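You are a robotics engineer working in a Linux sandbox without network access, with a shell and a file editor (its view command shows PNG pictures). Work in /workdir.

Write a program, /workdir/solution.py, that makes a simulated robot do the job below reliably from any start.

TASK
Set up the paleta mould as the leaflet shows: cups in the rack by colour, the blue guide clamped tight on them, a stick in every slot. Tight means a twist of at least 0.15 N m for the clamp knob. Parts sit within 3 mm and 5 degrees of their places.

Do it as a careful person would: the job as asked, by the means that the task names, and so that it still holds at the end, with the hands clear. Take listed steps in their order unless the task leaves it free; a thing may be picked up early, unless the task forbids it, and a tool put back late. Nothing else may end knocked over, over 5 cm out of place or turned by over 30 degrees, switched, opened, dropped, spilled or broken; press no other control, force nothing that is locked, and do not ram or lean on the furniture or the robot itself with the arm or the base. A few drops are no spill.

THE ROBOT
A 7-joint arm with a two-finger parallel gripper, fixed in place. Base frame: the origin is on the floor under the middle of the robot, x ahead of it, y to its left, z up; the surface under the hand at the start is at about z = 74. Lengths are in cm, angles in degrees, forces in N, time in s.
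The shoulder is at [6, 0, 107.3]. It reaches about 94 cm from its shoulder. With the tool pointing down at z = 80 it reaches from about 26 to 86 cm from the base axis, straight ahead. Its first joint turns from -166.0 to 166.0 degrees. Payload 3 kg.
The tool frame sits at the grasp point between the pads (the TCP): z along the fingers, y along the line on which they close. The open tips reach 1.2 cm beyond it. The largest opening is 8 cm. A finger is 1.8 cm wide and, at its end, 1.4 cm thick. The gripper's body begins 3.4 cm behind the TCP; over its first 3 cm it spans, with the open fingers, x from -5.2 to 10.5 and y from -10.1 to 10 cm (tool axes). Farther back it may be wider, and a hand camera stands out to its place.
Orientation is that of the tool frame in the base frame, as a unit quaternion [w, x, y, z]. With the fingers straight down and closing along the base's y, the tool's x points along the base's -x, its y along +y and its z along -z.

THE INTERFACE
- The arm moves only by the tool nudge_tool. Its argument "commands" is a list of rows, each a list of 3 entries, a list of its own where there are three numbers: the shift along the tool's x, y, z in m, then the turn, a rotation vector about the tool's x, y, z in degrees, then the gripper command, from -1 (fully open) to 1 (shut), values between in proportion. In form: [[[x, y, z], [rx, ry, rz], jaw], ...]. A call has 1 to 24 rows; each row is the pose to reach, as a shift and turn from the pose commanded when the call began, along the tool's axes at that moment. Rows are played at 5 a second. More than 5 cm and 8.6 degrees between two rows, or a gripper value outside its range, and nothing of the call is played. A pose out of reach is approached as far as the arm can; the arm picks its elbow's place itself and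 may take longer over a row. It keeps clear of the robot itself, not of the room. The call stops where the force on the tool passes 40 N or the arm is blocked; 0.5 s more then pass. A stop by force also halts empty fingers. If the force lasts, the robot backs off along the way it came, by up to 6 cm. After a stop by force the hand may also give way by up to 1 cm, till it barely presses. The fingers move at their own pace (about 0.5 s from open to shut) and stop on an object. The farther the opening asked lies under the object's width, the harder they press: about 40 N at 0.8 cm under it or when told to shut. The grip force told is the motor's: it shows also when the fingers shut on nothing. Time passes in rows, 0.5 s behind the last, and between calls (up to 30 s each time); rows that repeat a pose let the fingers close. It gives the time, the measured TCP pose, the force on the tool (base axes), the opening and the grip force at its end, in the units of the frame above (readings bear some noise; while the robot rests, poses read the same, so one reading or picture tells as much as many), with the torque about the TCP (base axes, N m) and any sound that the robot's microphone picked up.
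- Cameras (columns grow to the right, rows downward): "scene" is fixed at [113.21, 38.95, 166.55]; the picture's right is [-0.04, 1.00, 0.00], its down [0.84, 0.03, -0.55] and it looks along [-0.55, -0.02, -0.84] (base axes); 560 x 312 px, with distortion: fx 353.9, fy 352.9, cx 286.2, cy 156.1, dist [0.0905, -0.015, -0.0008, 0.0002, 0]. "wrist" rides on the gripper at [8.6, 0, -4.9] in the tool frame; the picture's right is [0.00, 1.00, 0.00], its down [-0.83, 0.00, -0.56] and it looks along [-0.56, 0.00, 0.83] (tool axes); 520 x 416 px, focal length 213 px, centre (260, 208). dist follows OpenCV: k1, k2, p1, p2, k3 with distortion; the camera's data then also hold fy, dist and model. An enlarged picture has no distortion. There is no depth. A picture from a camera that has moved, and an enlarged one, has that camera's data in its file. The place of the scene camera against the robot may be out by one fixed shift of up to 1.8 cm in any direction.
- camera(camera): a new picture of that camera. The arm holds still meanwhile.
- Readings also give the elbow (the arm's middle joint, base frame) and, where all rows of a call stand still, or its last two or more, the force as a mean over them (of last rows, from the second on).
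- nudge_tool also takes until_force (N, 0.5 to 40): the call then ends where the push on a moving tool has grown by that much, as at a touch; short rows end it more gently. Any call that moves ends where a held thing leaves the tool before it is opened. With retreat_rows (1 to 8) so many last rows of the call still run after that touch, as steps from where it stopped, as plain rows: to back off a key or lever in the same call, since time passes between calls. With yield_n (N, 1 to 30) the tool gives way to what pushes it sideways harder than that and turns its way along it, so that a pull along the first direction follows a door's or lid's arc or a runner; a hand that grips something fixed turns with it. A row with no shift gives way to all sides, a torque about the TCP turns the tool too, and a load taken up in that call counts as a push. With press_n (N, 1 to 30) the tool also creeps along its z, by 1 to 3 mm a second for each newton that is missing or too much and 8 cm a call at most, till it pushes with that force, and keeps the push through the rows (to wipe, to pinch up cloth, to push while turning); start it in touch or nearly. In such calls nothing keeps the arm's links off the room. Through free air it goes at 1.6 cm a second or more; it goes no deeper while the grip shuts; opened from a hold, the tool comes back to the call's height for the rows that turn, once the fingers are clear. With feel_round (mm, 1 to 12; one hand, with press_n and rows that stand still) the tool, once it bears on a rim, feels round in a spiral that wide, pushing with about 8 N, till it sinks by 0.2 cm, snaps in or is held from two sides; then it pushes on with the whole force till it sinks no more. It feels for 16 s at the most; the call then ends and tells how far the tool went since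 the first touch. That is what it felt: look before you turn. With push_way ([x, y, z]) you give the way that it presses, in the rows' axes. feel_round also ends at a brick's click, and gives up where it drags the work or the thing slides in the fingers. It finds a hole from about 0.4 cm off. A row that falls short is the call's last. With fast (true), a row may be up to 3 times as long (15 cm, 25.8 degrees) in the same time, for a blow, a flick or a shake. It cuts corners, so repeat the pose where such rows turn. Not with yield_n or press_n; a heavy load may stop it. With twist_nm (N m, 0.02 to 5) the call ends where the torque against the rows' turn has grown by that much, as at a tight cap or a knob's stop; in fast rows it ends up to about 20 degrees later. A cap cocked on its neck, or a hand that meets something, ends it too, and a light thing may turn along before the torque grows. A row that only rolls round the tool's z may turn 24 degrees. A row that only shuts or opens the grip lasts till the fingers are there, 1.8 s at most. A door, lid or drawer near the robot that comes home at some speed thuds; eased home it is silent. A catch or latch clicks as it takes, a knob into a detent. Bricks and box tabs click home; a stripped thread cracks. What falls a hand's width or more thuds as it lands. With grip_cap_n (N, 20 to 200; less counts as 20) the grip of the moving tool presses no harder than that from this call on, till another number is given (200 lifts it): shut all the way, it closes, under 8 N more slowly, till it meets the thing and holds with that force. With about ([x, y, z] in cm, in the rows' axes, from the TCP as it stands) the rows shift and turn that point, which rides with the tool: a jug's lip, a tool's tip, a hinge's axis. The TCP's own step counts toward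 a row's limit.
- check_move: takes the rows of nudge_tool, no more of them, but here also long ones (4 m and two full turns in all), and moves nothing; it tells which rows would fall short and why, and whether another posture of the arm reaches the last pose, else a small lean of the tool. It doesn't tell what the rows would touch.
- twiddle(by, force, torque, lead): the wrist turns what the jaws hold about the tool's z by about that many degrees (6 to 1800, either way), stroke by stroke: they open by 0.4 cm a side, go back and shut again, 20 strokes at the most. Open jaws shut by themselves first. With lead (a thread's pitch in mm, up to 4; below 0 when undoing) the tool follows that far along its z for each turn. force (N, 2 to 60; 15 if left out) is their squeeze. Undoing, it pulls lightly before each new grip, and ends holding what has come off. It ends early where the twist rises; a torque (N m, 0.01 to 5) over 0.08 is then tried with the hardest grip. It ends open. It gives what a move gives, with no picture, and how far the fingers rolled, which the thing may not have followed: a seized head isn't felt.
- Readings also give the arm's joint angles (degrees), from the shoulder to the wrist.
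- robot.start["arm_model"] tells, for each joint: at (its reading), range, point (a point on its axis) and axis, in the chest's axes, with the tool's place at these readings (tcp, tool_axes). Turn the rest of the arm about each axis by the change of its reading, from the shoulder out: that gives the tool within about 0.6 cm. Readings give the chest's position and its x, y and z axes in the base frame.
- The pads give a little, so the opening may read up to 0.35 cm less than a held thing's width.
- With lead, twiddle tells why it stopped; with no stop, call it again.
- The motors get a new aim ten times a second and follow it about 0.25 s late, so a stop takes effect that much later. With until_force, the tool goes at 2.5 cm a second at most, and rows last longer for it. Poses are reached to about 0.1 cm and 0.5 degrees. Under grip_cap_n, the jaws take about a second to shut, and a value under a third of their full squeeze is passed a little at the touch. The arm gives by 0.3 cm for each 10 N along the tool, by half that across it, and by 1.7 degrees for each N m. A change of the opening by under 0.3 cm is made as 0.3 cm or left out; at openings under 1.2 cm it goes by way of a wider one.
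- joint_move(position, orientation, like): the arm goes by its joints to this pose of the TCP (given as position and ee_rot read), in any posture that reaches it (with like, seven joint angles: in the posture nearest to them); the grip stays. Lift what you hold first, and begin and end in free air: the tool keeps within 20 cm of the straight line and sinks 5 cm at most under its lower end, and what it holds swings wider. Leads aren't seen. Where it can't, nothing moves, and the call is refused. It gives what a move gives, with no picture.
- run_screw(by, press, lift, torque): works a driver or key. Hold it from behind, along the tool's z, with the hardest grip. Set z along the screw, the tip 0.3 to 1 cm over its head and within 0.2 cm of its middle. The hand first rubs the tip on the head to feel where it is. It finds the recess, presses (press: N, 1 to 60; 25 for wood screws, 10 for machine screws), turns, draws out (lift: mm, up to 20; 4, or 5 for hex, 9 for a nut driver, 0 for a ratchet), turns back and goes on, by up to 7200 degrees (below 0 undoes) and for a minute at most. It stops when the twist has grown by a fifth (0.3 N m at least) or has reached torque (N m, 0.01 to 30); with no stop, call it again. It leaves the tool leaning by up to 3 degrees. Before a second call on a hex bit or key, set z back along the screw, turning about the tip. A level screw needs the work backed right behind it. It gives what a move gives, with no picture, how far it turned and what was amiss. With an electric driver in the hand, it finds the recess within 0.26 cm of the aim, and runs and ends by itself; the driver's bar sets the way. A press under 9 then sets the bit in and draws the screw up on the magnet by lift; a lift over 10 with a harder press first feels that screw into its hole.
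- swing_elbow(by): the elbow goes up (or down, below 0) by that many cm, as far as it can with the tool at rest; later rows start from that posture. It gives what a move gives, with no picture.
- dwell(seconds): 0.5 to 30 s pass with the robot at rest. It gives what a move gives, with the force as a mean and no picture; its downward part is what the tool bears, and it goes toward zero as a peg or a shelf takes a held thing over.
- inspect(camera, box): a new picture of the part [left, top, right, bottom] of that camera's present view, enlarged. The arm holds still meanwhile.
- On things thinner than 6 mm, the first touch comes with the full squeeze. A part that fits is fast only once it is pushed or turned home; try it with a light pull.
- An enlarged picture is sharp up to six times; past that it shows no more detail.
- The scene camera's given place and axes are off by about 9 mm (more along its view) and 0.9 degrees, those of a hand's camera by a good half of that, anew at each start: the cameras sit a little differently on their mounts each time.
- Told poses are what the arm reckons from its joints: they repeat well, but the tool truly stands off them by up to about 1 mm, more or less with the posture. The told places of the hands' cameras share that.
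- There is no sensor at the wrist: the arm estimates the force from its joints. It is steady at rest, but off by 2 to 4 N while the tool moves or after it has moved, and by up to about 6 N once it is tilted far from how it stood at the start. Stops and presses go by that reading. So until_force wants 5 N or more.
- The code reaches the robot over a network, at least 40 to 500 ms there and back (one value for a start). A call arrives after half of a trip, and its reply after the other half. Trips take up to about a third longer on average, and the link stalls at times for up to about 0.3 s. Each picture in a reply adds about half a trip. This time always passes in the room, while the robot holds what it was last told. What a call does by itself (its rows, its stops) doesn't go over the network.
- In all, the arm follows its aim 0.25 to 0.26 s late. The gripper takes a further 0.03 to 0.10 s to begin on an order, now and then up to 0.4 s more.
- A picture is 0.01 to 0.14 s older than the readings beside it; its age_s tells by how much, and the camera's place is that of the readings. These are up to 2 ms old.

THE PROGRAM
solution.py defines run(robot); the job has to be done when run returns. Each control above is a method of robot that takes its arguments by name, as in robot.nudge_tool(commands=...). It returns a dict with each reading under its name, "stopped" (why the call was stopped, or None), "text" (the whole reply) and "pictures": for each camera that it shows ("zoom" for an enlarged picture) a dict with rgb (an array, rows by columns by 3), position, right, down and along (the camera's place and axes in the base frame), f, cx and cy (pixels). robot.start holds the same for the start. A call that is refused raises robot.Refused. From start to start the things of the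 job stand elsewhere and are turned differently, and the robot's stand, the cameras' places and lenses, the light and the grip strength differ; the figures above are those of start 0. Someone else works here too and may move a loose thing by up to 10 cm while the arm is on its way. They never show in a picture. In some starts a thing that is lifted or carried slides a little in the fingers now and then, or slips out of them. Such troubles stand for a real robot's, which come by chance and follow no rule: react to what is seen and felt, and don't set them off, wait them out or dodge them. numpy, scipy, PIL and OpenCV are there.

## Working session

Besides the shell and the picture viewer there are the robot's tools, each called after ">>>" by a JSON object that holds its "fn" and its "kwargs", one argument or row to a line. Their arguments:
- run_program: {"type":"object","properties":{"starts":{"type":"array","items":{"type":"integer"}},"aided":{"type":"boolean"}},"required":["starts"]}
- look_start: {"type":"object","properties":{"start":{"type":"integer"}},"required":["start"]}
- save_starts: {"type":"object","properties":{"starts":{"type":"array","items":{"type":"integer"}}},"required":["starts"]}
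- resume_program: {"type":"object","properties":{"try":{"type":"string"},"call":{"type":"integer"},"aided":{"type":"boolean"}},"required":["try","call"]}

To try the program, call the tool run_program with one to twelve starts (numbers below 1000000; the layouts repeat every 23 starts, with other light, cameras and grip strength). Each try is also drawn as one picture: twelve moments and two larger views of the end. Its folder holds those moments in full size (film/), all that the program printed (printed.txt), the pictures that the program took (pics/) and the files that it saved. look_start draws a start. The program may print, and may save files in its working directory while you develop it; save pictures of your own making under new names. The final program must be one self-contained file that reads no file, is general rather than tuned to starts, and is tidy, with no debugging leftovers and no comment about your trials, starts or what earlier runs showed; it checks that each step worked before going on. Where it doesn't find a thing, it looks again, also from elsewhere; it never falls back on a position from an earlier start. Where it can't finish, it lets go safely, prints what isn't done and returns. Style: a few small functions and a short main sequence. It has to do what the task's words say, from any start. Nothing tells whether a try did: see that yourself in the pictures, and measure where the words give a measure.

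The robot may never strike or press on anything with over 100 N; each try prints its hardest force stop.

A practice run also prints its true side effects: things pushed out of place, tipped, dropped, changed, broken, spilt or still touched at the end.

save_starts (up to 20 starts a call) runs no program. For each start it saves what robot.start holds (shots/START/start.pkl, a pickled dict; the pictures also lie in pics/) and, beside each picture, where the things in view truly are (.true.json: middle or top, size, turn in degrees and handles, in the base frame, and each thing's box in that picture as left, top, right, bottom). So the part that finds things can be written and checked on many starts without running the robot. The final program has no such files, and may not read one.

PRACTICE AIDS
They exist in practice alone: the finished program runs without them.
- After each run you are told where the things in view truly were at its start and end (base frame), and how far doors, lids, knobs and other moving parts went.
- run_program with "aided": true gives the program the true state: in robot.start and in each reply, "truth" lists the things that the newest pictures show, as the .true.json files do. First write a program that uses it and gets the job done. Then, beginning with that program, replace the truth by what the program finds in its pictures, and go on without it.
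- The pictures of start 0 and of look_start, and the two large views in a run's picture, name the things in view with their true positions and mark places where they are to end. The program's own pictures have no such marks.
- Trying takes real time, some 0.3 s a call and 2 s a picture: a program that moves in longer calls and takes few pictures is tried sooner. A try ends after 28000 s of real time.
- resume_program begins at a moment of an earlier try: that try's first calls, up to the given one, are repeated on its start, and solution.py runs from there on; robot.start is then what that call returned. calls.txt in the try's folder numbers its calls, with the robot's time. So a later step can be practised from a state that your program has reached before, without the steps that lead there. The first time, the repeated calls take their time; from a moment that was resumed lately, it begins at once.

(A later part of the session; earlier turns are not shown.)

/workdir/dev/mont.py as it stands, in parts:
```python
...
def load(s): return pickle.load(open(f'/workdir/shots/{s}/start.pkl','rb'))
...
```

View /workdir/v/scene_a.png

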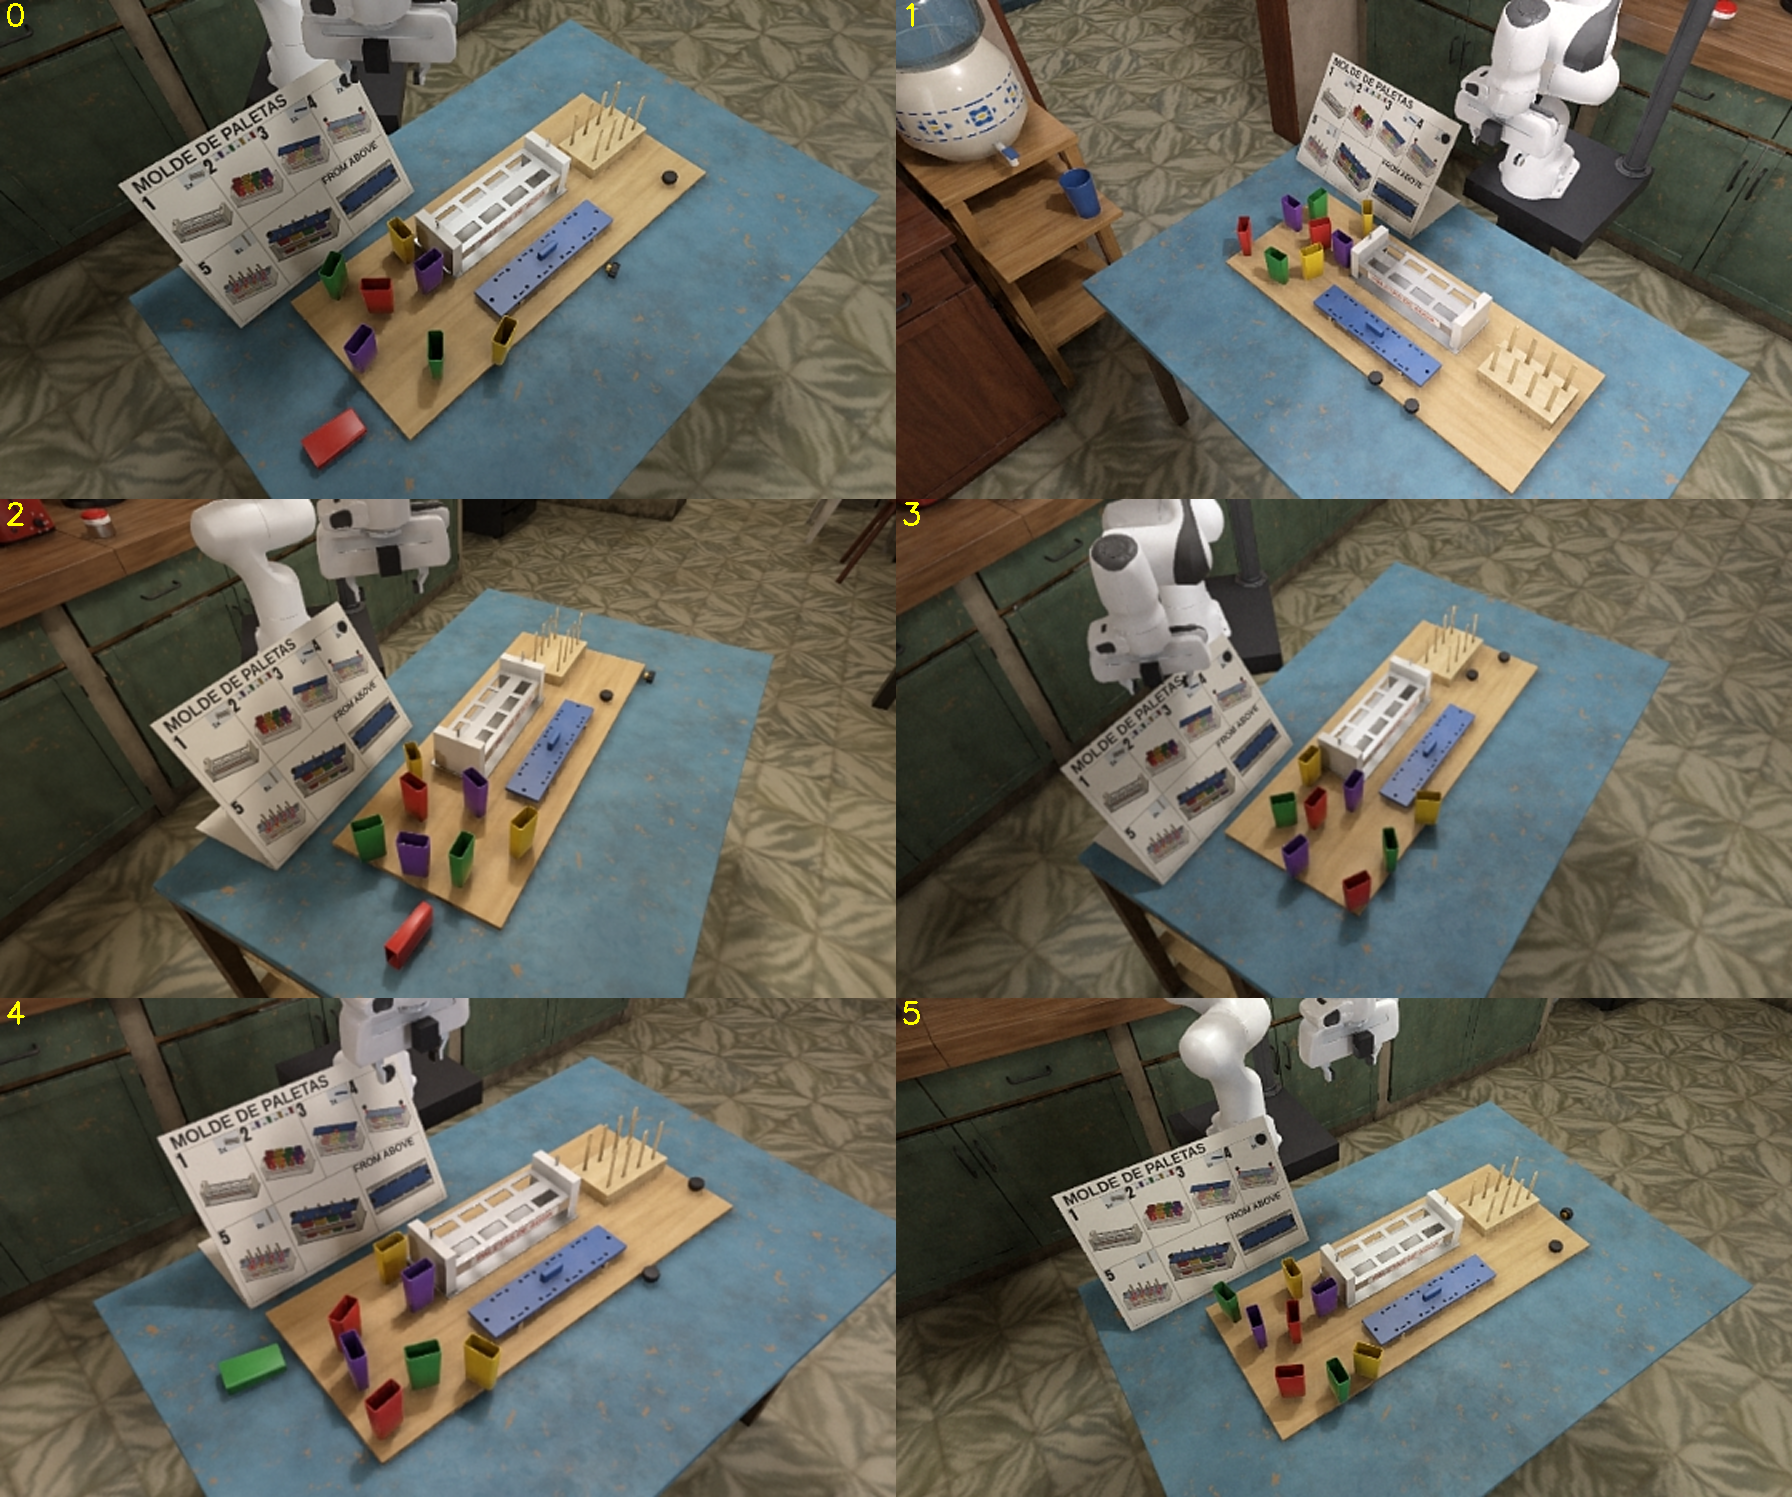

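View /workdir/v/scene_b.png

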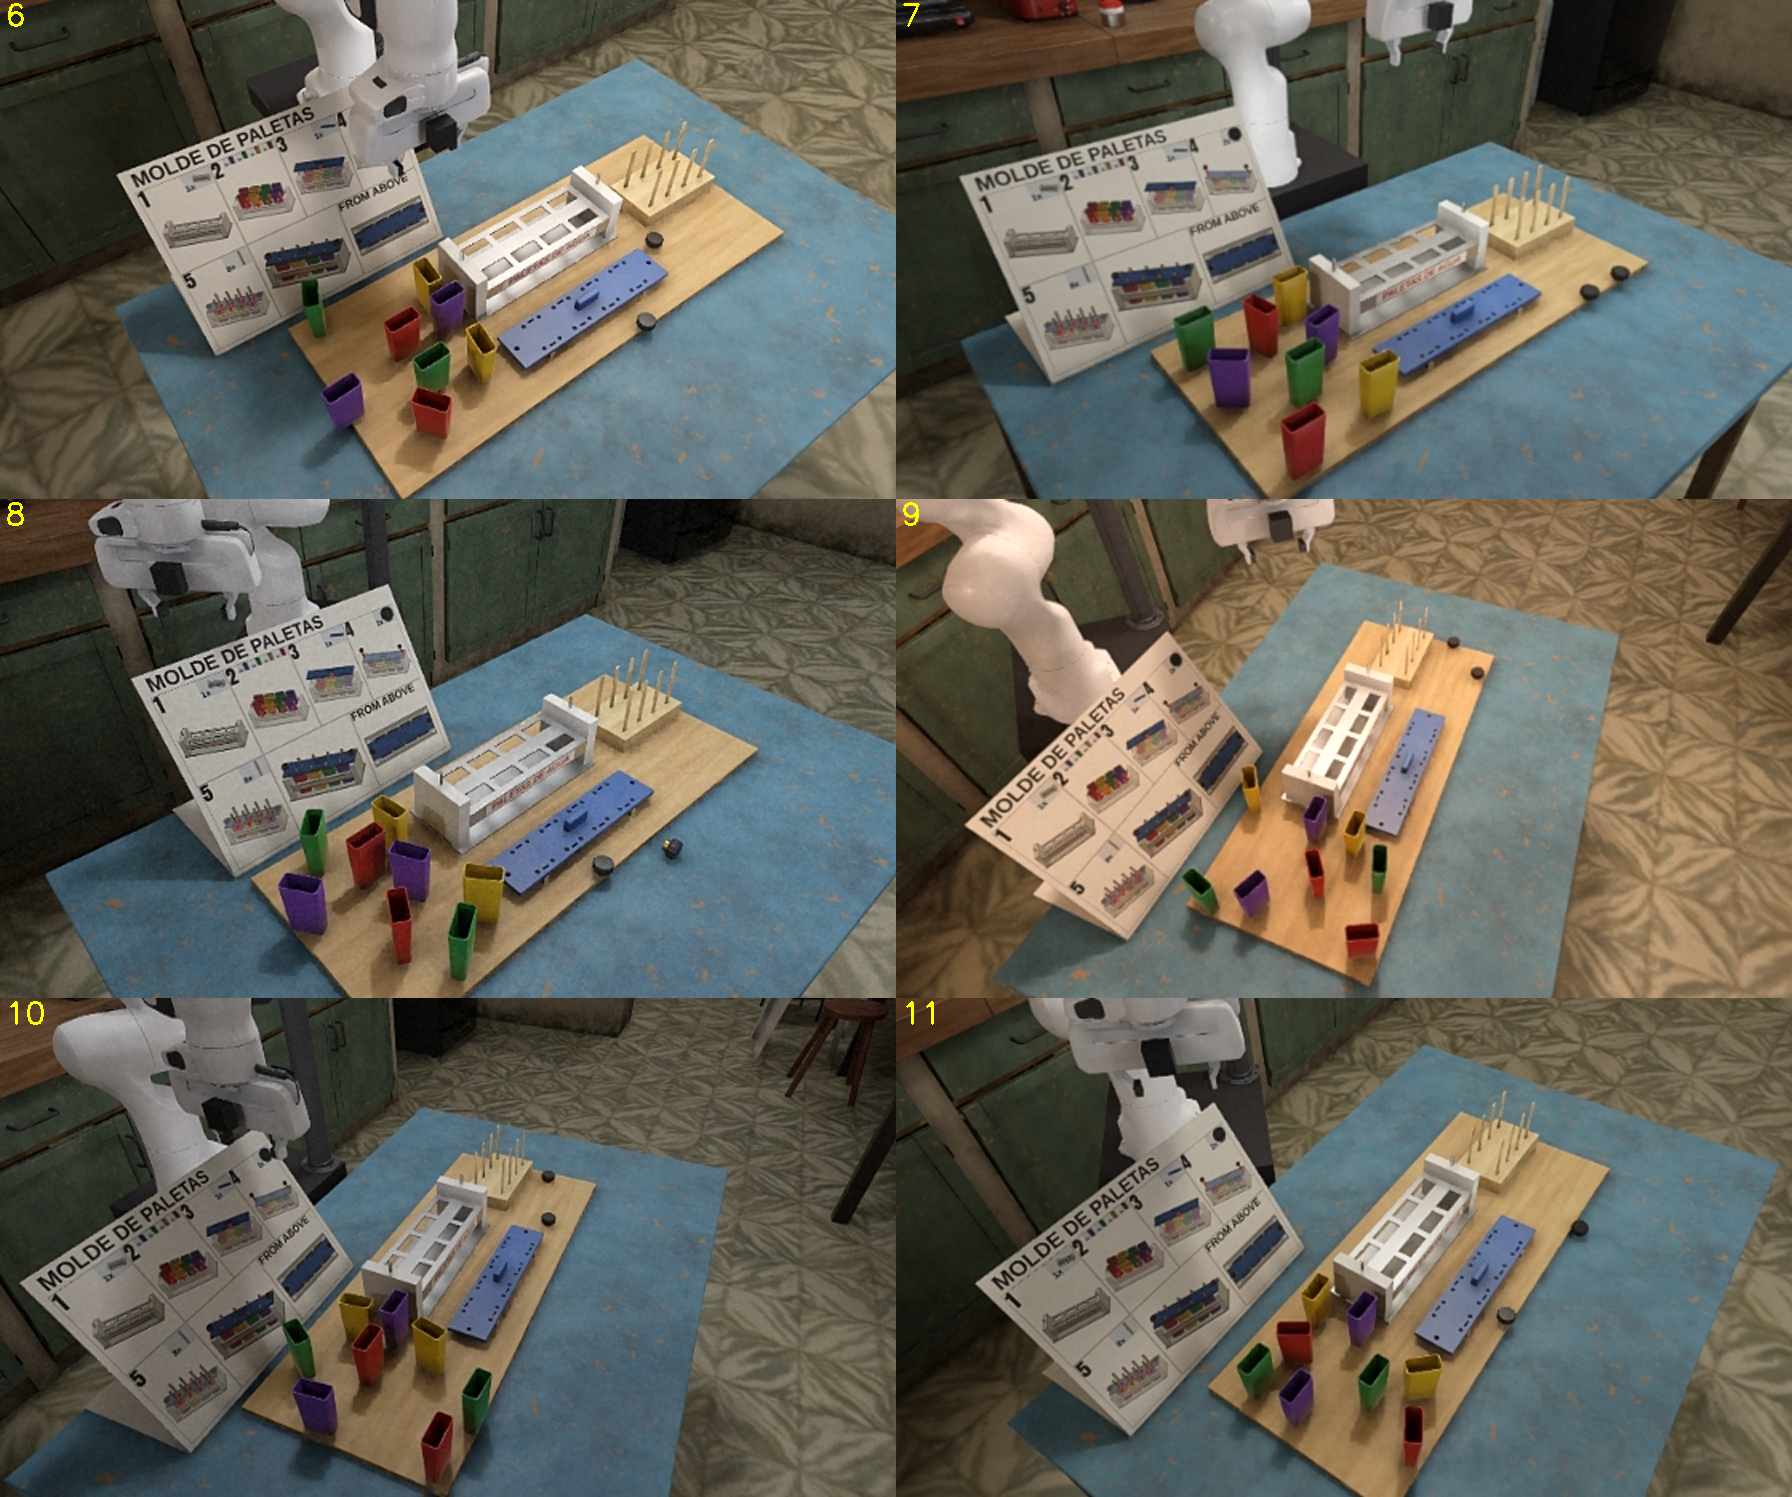

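View /workdir/v/scene_c.png

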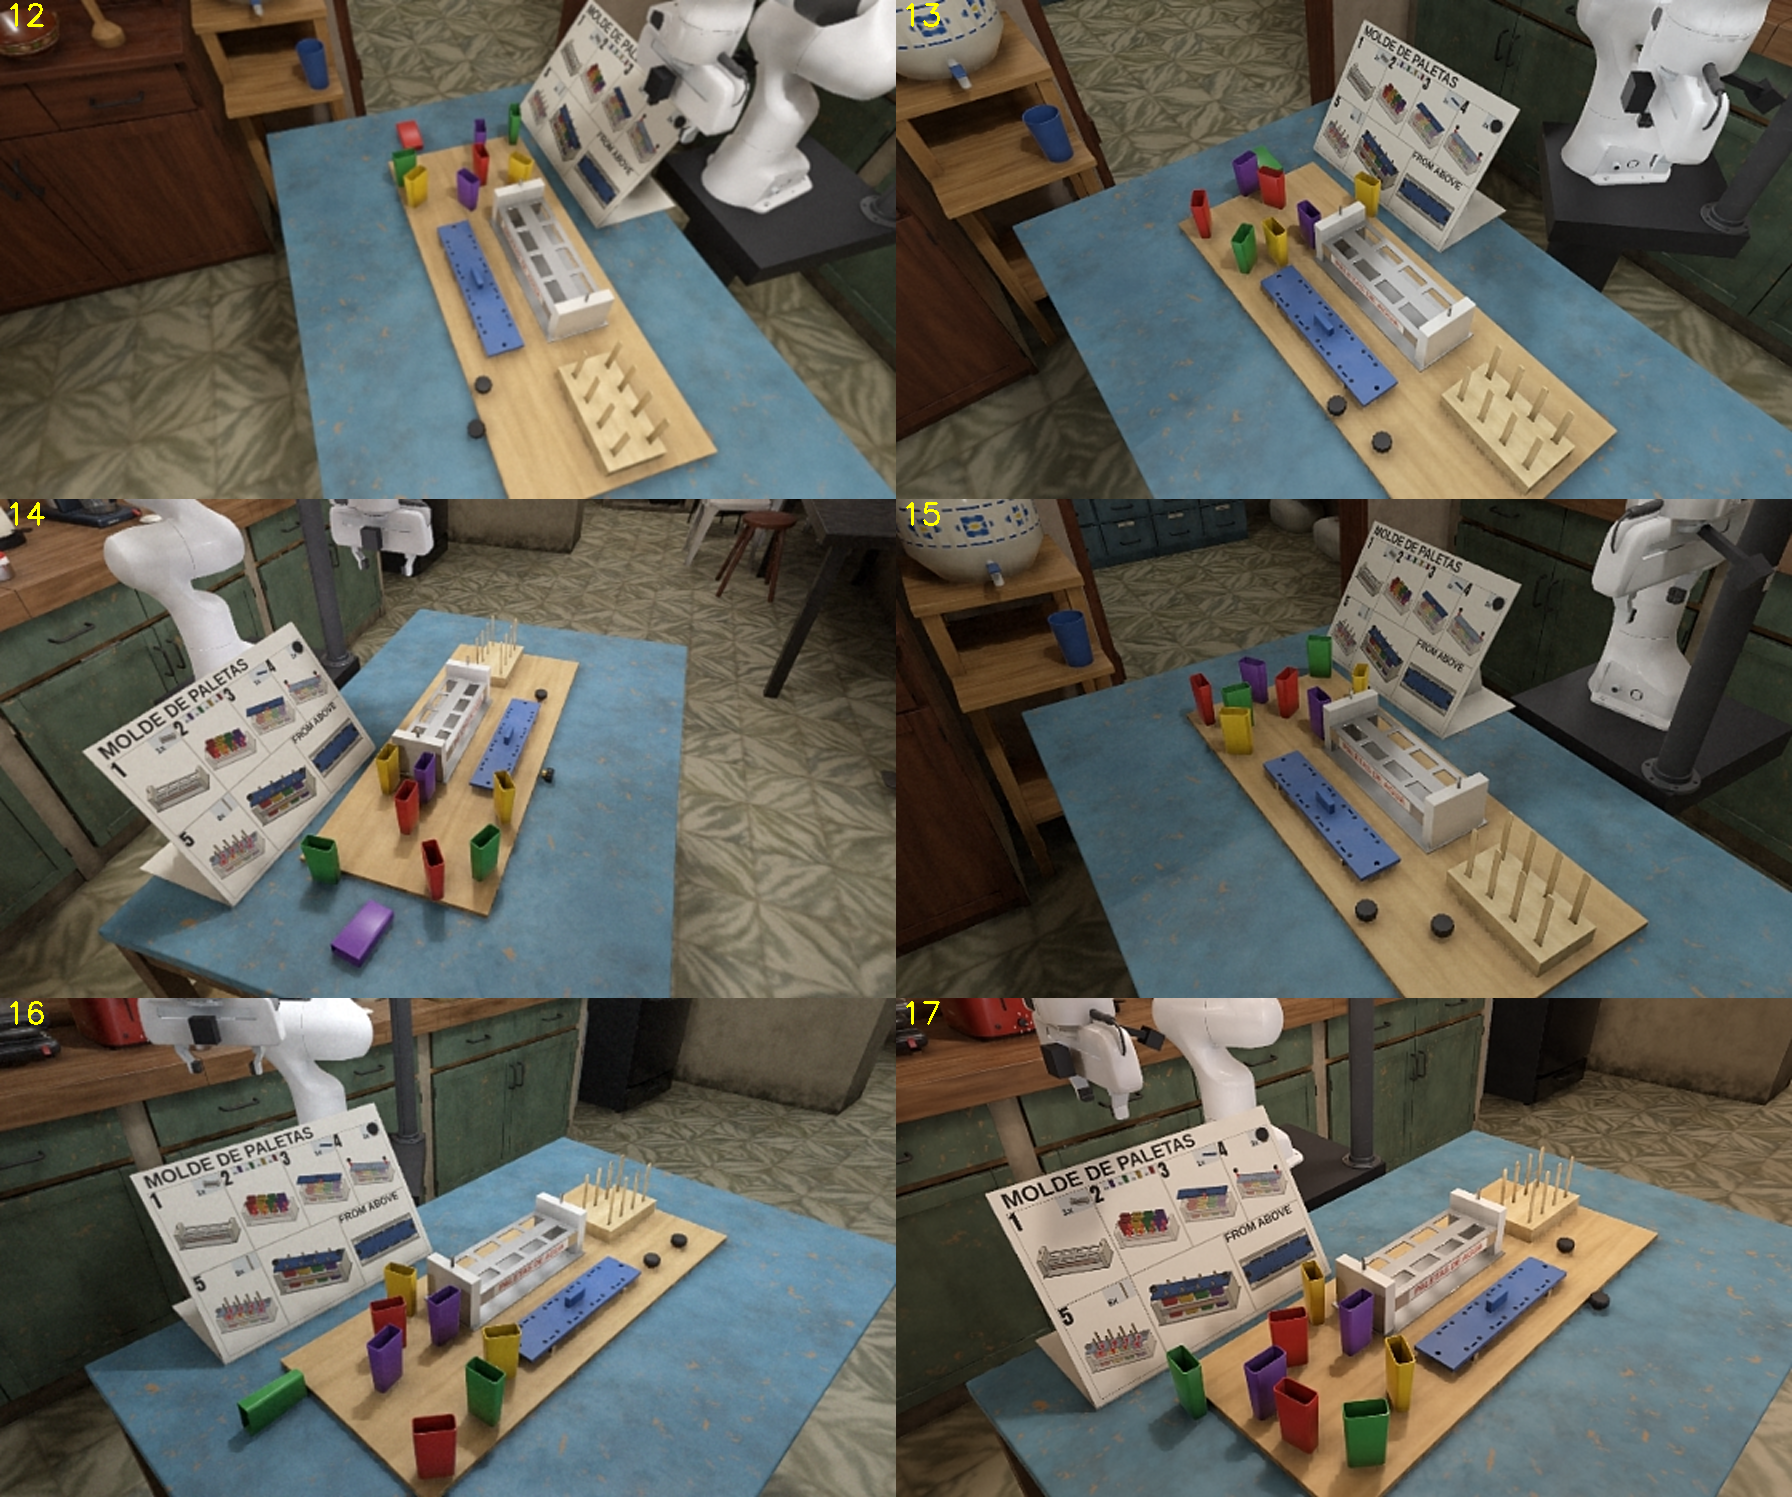

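View /workdir/v/scene_d.png

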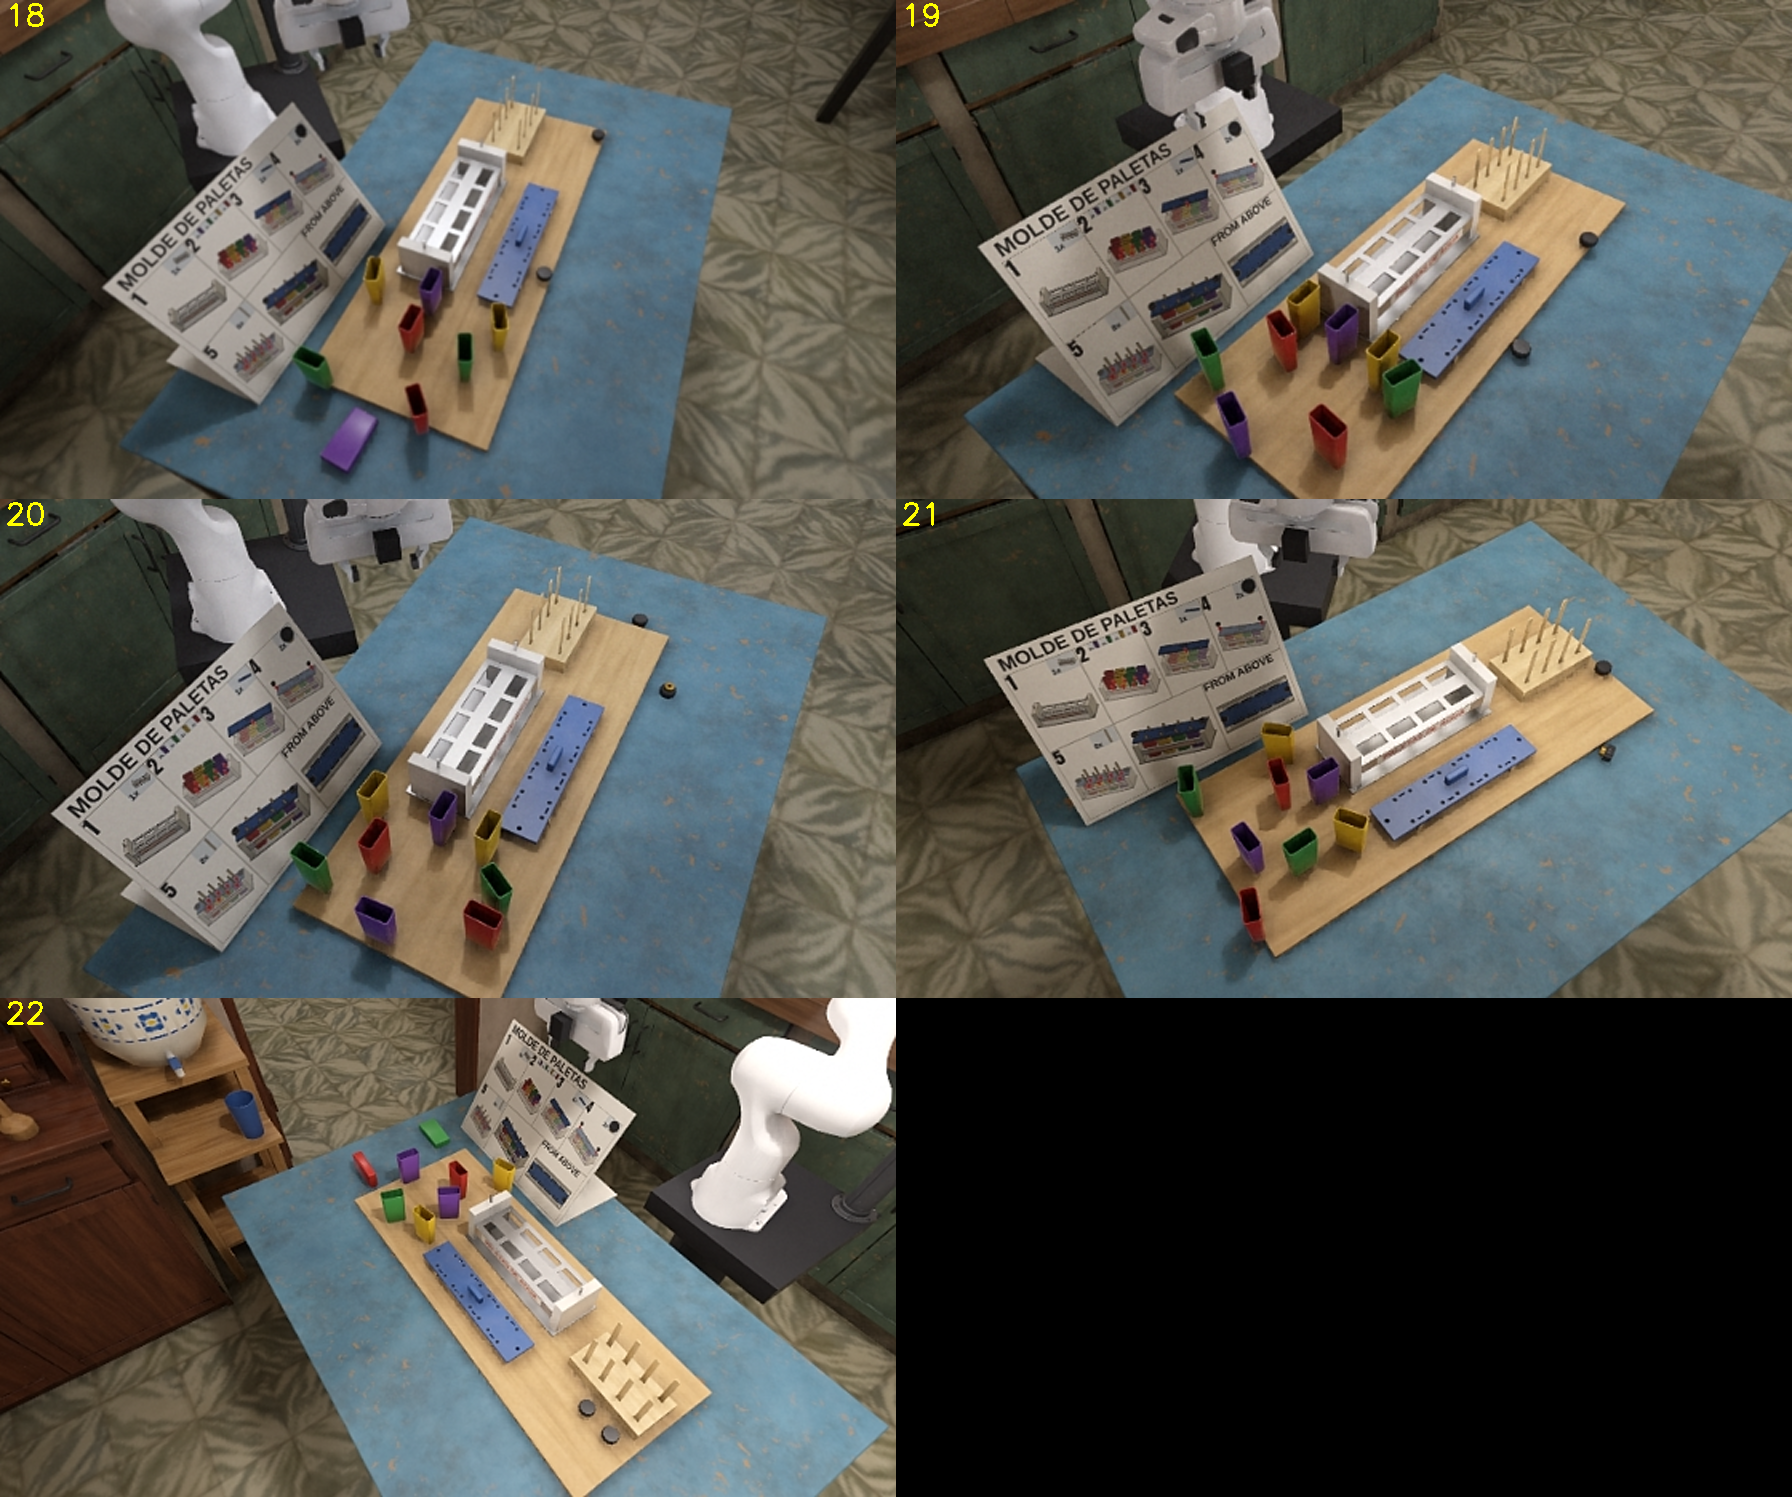

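```bash
cd /workdir; cat > dev/tab.py <<'E'
import json, numpy as np
for s in range(23):
    T={}
    th=[]
    for c in ('scene','wrist'):
        for t in json.load(open(f'shots/{s}/pics/000_{c}.true.json'))['things']:
            k=(t['name'],tuple(t['centre']))
            if k not in T: T[k]=t
    th=list(T.values())
    names=set(t['name'] for t in th)
    st=[t for t in th if 'stick' in t['name']]
    c=np.mean([t['centre'] for t in st],0)
    print(s,len(st),'stickc',c.round(1),'yaw',set(t['yaw'] for t in st),set(t['tilt'] for t in st), [n for n in names if 'cup' not in n and 'stick' not in n], 'ncups',len([t for t in th if 'cup' in t['name']]))
    for t in th:
        if 'cup' in t['name'] and (t['tilt']>1 or t['foot_top_z'][0]<75.1): print('     ',t['name'],t['centre'],t['yaw'],t['tilt'],t['foot_top_z'],'r=%.1f'%np.hypot(t['centre'][0]-6,t['centre'][1]))
    print('      max r', max(np.hypot(t['centre'][0]-6,t['centre'][1]) for t in th if 'cup' in t['name']).round(1), 'stick r', max(np.hypot(t['centre'][0]-6,t['centre'][1]) for t in st).round(1))
E
python3 dev/tab.py
```

```text
0 8 stickc [25.1 65.9 80.9] yaw {135.0} {2} [] ncups 8
      red paleta cup [88.3, 18.9, 75.1] 40.0 88 [73.7, 76.5] r=84.4
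      max r 84.4 stick r 74.3
1 8 stickc [59.3 33.8 80.9] yaw {90.0} {2} [] ncups 8
      max r 75.5 stick r 69.1
2 8 stickc [28.7 62.3 80.9] yaw {135.0} {2} [] ncups 8
      red paleta cup [89.7, 13.4, 76.4] -49.0 88 [73.7, 79.1] r=84.8
      max r 84.8 stick r 71.8
3 8 stickc [28.7 62.3 80.9] yaw {135.0} {2} [] ncups 8
      max r 87.7 stick r 71.8
4 8 stickc [59.3 18.8 80.9] yaw {90.0} {2} [] ncups 8
      green paleta cup [54.2, -57.3, 75.1] 168.0 88 [73.7, 76.5] r=74.9
      max r 83.8 stick r 61.6
5 8 stickc [59.3 38.8 80.9] yaw {90.0} {2} [] ncups 8
      max r 73.2 stick r 72.1
6 8 stickc [59.3 33.8 80.9] yaw {90.0} {2} [] ncups 8
      max r 72.7 stick r 69.1
7 8 stickc [59.3 23.8 80.9] yaw {90.0} {2} [] ncups 8
      max r 81.8 stick r 63.8
8 8 stickc [28.7 69.4 80.9] yaw {135.0} {2} [] ncups 8
      max r 85.2 stick r 78.7
9 8 stickc [21.6 69.4 80.9] yaw {135.0} {2} [] ncups 8
      max r 81.5 stick r 77.2
10 8 stickc [-23.8  59.3  80.9] yaw {-180.0} {2} [] ncups 8
      max r 84.9 stick r 72.0
11 8 stickc [25.1 65.9 80.9] yaw {135.0} {2} [] ncups 8
      max r 82.3 stick r 74.3
12 8 stickc [59.3 38.8 80.9] yaw {90.0} {2} [] ncups 8
      red paleta cup [71.7, -37.9, 75.1] -2.0 88 [73.7, 76.5] r=75.8
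      max r 75.8 stick r 72.1
13 8 stickc [28.7 69.4 80.9] yaw {135.0} {2} [] ncups 8
      green paleta cup [79.2, 12.8, 75.1] 44.0 88 [73.7, 76.5] r=74.3
      max r 86.9 stick r 78.7
14 6 stickc [-17.8  62.8  80.4] yaw {-180.0} {0, 2} ['clamp knob'] ncups 8
      green paleta cup [47.4, 52.0, 78.4] 94.0 0 [74.0, 82.8] r=66.5
      purple paleta cup [54.4, 62.7, 75.1] -99.0 88 [73.7, 76.5] r=79.2
      max r 82.8 stick r 72.0
15 8 stickc [-23.8  59.3  80.9] yaw {180.0} {2} [] ncups 8
      max r 84.2 stick r 72.0
16 8 stickc [28.7 62.3 80.9] yaw {135.0} {2} [] ncups 8
      green paleta cup [77.4, 5.4, 76.4] -41.0 88 [73.7, 79.1] r=71.6
      max r 86.3 stick r 71.8
17 8 stickc [-18.8  59.3  80.9] yaw {-180.0} {2} [] ncups 8
      green paleta cup [52.7, 52.0, 78.4] -95.0 0 [74.0, 82.8] r=69.9
      max r 83.8 stick r 69.6
18 8 stickc [32.2 58.8 80.9] yaw {135.0} {2} [] ncups 8
      purple paleta cup [85.5, 4.4, 75.1] 40.0 88 [73.7, 76.5] r=79.6
      max r 82.4 stick r 69.6
19 8 stickc [59.3 18.8 80.9] yaw {90.0} {2} [] ncups 8
      max r 77.6 stick r 61.6
20 8 stickc [32.2 58.8 80.9] yaw {135.0} {2} [] ncups 8
      max r 83.5 stick r 69.6
21 8 stickc [25.2 65.9 80.9] yaw {135.0} {2} [] ncups 8
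      max r 82.9 stick r 74.3
22 8 stickc [59.3 18.8 80.9] yaw {90.0} {2} [] ncups 8
      red paleta cup [72.3, -57.1, 76.4] -92.0 88 [73.7, 79.1] r=87.5
      green paleta cup [49.8, -60.2, 75.1] 177.0 88 [73.7, 76.5] r=74.4
      max r 87.5 stick r 61.6
```

```bash
cd /workdir; cat > solution.py <<'E'
import numpy as np
def run(robot):
    print([m for m in dir(robot) if not m.startswith('_')])
    for box in ([70,35,170,130],[130,35,230,130],[170,50,260,140],[110,110,210,205],[160,90,260,180],[250,70,370,180],[290,115,400,205],[330,45,440,125],[360,150,405,185]):
        r=robot.inspect(camera='scene',box=box)
        print(r['text']); print({k:(v if k!='rgb' else v.shape) for k,v in r['pictures']['zoom'].items()})
    for box in ([0,0,260,260],[260,0,520,220]):
        r=robot.inspect(camera='wrist',box=box)
        print(r['text']); print({k:(v if k!='rgb' else v.shape) for k,v in r['pictures']['zoom'].items()})
    print(r.keys())
E
```

```text
(no output)
```

>>> {"fn": "run_program", "kwargs": {
  "starts": [0],
  "aided": true
}}

```text
start 0: the program ran to its end; ended at 1 s after 11 calls; force stops 0; side effects: none; picture: runs/004_start0/film.png
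truly, at the start (base frame, cm): red paleta cup middle [65.9, 23.5, 79.6], turned -87.0 degrees; paleta stick middle [31.7, 63.5, 80.9], turned 135.0 degrees; red paleta cup middle [88.3, 18.9, 75.1], turned 40.0 degrees; paleta stick middle [27.5, 59.3, 80.9], turned 135.0 degrees; yellow paleta cup middle [54.4, 26.4, 79.6], turned -139.0 degrees; paleta stick middle [28.7, 66.5, 80.9], turned 135.0 degrees; yellow paleta cup middle [73.5, 44.7, 79.6], turned -25.0 degrees; paleta stick middle [24.5, 62.3, 80.9], turned 135.0 degrees; green paleta cup middle [76.4, 33.9, 79.6], turned 3.0 degrees; paleta stick middle [25.8, 69.5, 80.9], turned 135.0 degrees; green paleta cup middle [62.2, 15.6, 79.6], turned -15.0 degrees; paleta stick middle [21.5, 65.2, 80.9], turned 135.0 degrees; purple paleta cup middle [60.8, 31.8, 79.6], turned 135.0 degrees; paleta stick middle [22.8, 72.4, 80.9], turned 135.0 degrees; purple paleta cup middle [75.7, 22.0, 79.6], turned 150.0 degrees; paleta stick middle [18.6, 68.2, 80.9], turned 135.0 degrees
truly, at the end (base frame, cm): red paleta cup middle [65.9, 23.5, 79.6], turned -87.0 degrees; paleta stick middle [31.7, 63.5, 80.9], turned 135.0 degrees; red paleta cup middle [88.3, 18.9, 75.1], turned 40.0 degrees; paleta stick middle [27.5, 59.3, 80.9], turned 135.0 degrees; yellow paleta cup middle [54.4, 26.4, 79.6], turned -139.0 degrees; paleta stick middle [28.7, 66.5, 80.9], turned 135.0 degrees; yellow paleta cup middle [73.5, 44.7, 79.6], turned -25.0 degrees; paleta stick middle [24.5, 62.3, 80.9], turned 135.0 degrees; green paleta cup middle [76.4, 33.9, 79.6], turned 3.0 degrees; paleta stick middle [25.8, 69.5, 80.9], turned 135.0 degrees; green paleta cup middle [62.2, 15.6, 79.6], turned -15.0 degrees; paleta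 stick middle [21.5, 65.2, 80.9], turned 135.0 degrees; purple paleta cup middle [60.8, 31.8, 79.6], turned 135.0 degrees; paleta stick middle [22.8, 72.4, 80.9], turned 135.0 degrees; purple paleta cup middle [75.7, 22.0, 79.6], turned 150.0 degrees; paleta stick middle [18.6, 68.2, 80.9], turned 135.0 degrees
ts own
{'position': array([113.21,  38.95, 166.55]), 'right': array([-0.0409,  0.9992,  0.    ]), 'down': array([ 0.8359,  0.0343, -0.5478]), 'along': array([-0.5474, -0.0224, -0.8366]), 'f': 1165.7, 'cx': 689.0, 'cy': 151.1, 'age_s': 0.048, 'rgb': (312, 560, 3)}
3.46 times; it has an f, cx and cy of its own
{'position': array([113.21,  38.95, 166.55]), 'right': array([-0.0409,  0.9992,  0.    ]), 'down': array([ 0.8359,  0.0343, -0.5478]), 'along': array([-0.5474, -0.0224, -0.8366]), 'f': 1226.0, 'cx': 541.3, 'cy': 228.7, 'age_s': 0.071, 'rgb': (312, 560, 3)}
2.84 times; it has an f, cx and cy of its own
{'position': array([113.21,  38.95, 166.55]), 'right': array([-0.0409,  0.9992,  0.    ]), 'down': array([ 0.8359,  0.0343, -0.5478]), 'along': array([-0.5474, -0.0224, -0.8366]), 'f': 1004.9, 'cx': 212.8, 'cy': 243.6, 'age_s': 0.104, 'rgb': (312, 560, 3)}
3.46 times; it has an f, cx and cy of its own
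{'position': array([113.21,  38.95, 166.55]), 'right': array([-0.0409,  0.9992,  0.    ]), 'down': array([ 0.8359,  0.0343, -0.5478]), 'along': array([-0.5474, -0.0224, -0.8366]), 'f': 1223.8, 'cx': 78.4, 'cy': 142.3, 'age_s': 0.06, 'rgb': (312, 560, 3)}
3.92 times; it has an f, cx and cy of its own
{'position': array([113.21,  38.95, 166.55]), 'right': array([-0.0409,  0.9992,  0.    ]), 'down': array([ 0.8359,  0.0343, -0.5478]), 'along': array([-0.5474, -0.0224, -0.8366]), 'f': 1386.3, 'cx': -101.1, 'cy': 431.6, 'age_s': 0.083, 'rgb': (312, 560, 3)}
8.92 times; it has an f, cx and cy of its own
{'position': array([113.21,  38.95, 166.55]), 'right': array([-0.0409,  0.9992,  0.    ]), 'down': array([ 0.8359,  0.0343, -0.5478]), 'along': array([-0.5474, -0.0224, -0.8366]), 'f': 3157.6, 'cx': -572.5, 'cy': 54.1, 'age_s': 0.106, 'rgb': (312, 560, 3)}
1.60 times; it has an f, cx and cy of its own
{'position': array([ 37.99,  26.03, 115.61]), 'right': array([ 8.0e-04,  1.0e+00, -1.2e-03]), 'down': array([8.270e-01, 1.000e-04, 5.624e-01]), 'along': array([ 0.5624, -0.0014, -0.827 ]), 'f': 340.5, 'cx': 416.0, 'cy': 332.8, 'age_s': 0.046, 'rgb': (416, 520, 3)}
1.89 times; it has an f, cx and cy of its own
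{'position': array([ 37.99,  26.03, 115.61]), 'right': array([ 7.0e-04,  1.0e+00, -1.1e-03]), 'down': array([8.269e-01, 1.000e-04, 5.624e-01]), 'along': array([ 0.5624, -0.0014, -0.8269]), 'f': 402.4, 'cx': 28.4, 'cy': 393.3, 'age_s': 0.036, 'rgb': (416, 520, 3)}
dict_keys(['stopped', 'text', '1.89 times; it has an f, cx and cy of its own', 'truth', 'pictures'])
```

```bash
cd /workdir; ls runs/004_start0 runs/004_start0/pics; head -c 600 runs/004_start0/printed.txt; cat runs/004_start0/calls.txt; cat > dev/m.py <<'E'
import sys, cv2, numpy as np
# usage: m.py out cols scale files...
out,cols,sc=sys.argv[1],int(sys.argv[2]),float(sys.argv[3])
ims=[]
for f in sys.argv[4:]:
    im=cv2.imread(f); im=cv2.resize(im,None,fx=sc,fy=sc,interpolation=cv2.INTER_CUBIC if sc>1 else cv2.INTER_AREA)
    cv2.putText(im,f.split('/')[-1][:-4],(3,14),0,.5,(0,255,255),1); ims.append(im)
h=max(i.shape[0] for i in ims); w=max(i.shape[1] for i in ims)
ims=[np.pad(i,((0,h-i.shape[0]),(0,w-i.shape[1]),(0,0))) for i in ims]
while len(ims)%cols: ims.append(np.zeros_like(ims[0]))
cv2.imwrite(out,np.vstack([np.hstack(ims[i:i+cols]) for i in range(0,len(ims),cols)]))
E
python3 dev/m.py v/a.png 3 1.15 $(ls runs/004_start0/pics/*zoom*.png | head -9)
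```

```text
runs/004_start0:
calls.txt
film
film.png
pics
printed.txt
solution.py

runs/004_start0/pics:
000_scene.json
000_scene.png
000_wrist.json
000_wrist.png
001_zoom.json
001_zoom.png
002_zoom.json
002_zoom.png
003_zoom.json
003_zoom.png
004_zoom.json
004_zoom.png
005_zoom.json
005_zoom.png
006_zoom.json
006_zoom.png
007_zoom.json
007_zoom.png
008_zoom.json
008_zoom.png
009_zoom.json
009_zoom.png
010_zoom.json
010_zoom.png
011_zoom.json
011_zoom.png
['Refused', 'start']
3.33 times; it has an f, cx and cy of its own
{'position': array([113.21,  38.95, 166.55]), 'right': array([-0.0409,  0.9992,  0.    ]), 'down': array([ 0.8359,  0.0343, -0.5478]), 'along': array([-0.5474, -0.0224, -0.8366]), 'f': 1177.4, 'cx': 818.7, 'cy': 396.0, 'age_s': 0.102, 'rgb': (312, 560, 3)}
3.31 times; it has an f, cx and cy of its own
{'position': array([113.21,  38.95, 166.55]), 'right': array([-0.0409,  0.9992,  0.    ]), 'down': array([ 0.8359,  0.0343, -0.5478]), 'along': array([-0.5474, -0.0224, -0.8366]), 'f': 1172.5, 'cx': 626.3, 'cy': 396.9, 'age_s': 0.1 0.0 s inspect
2 0.1 s inspect
3 0.2 s inspect
4 0.3 s inspect
5 0.4 s inspect
6 0.5 s inspect
7 0.6 s inspect
8 0.7 s inspect
9 0.8 s inspect
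10 0.9 s inspect
11 1.0 s inspect
```

View /workdir/v/a.png

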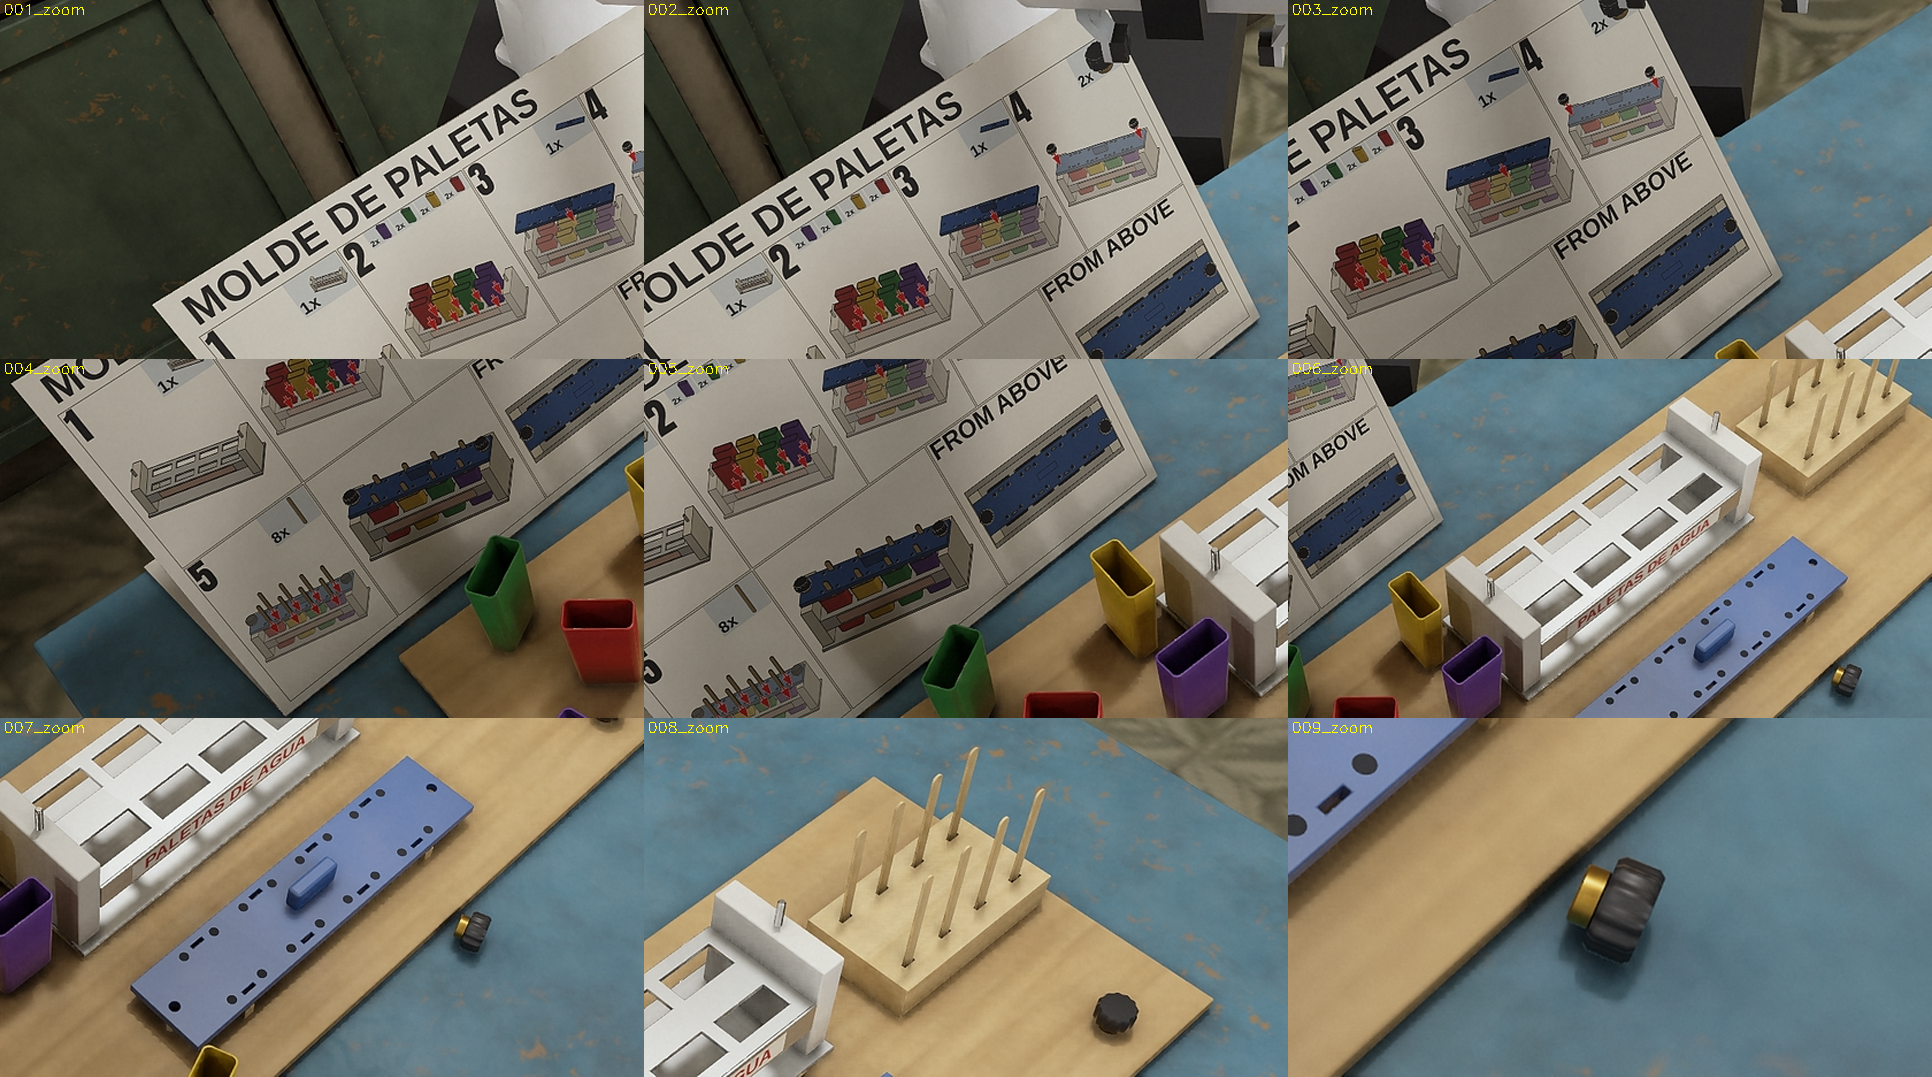

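```bash
cd /workdir; cat > solution.py <<'E'
import numpy as np, pickle, time
from scipy.spatial.transform import Rotation as Rot
LOG=[]
def q2R(q): return Rot.from_quat([q[1],q[2],q[3],q[0]]).as_matrix()
def R2q(R):
    q=Rot.from_matrix(R).as_quat(); return [q[3],q[0],q[1],q[2]]
def down(yaw,tilt=0):
    return Rot.from_euler('z',yaw,degrees=True).as_matrix()@np.diag([-1.,1,-1])@Rot.from_euler('y',tilt,degrees=True).as_matrix()
def run(robot):
    def log(tag,r):
        LOG.append((tag,r)); return r
    def jm(p,R):
        t=time.time()
        r=robot.joint_move(position=list(map(float,p)),orientation=list(map(float,R2q(R))))
        print('jm',np.round(p,2),r['position'],r['ee_rot'],r['joint angles'],r['t'],r['stopped'],list(r.get('pictures',{})),round(time.time()-t,1))
        return log('jm',r)
    t=time.time()
    r=robot.nudge_tool(commands=[[[0,0,-0.02],[0,0,0],-1]]); print(r['text'],list(r['pictures']),list(r),time.time()-t)
    r=robot.check_move(commands=[[[-0.5,0,0],[0,0,0],-1]]); print(r)
    U=np.array([-1,1,0])/2**.5; V=np.array([1,1,0])/2**.5; Z=np.array([0,0,1.])
    S=np.array([25.15,65.85,0])
    def B(u,v,z): return S+u*U+v*V+z*Z
    for (u,v,z,yaw,tilt) in [(-28,6,100,45,0),(-28,6,100,45,34),(-28,6,100,135,0),(-28,6,100,-45,0),(-28,12,92,45,0),(-28,14,92,135,0),(-28,14,92,-45,0),(-28,18,95,45,34),(-40,0,92,45,0),(-14,0,92,45,0),(0,0,94,45,0),(0,0,94,135,0),(0,14,88,45,0),(-22,24,82,45,0)]:
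        try: r=jm(B(u,v,z),down(yaw,tilt))
        except robot.Refused as e:
            print('refused',e); continue
        t=time.time()
        r=log('cam',robot.camera(camera='wrist'))
        print([ (x['name'],x['centre'],x['size'],x['yaw']) for x in r['truth'] if 'cup' not in x['name'] and 'stick' not in x['name']],round(time.time()-t,1))
        r=log('zoom',robot.inspect(camera='wrist',box=[130,40,390,248]))
    pickle.dump(LOG,open('log.pkl','wb'))
E
```

```text
(no output)
```

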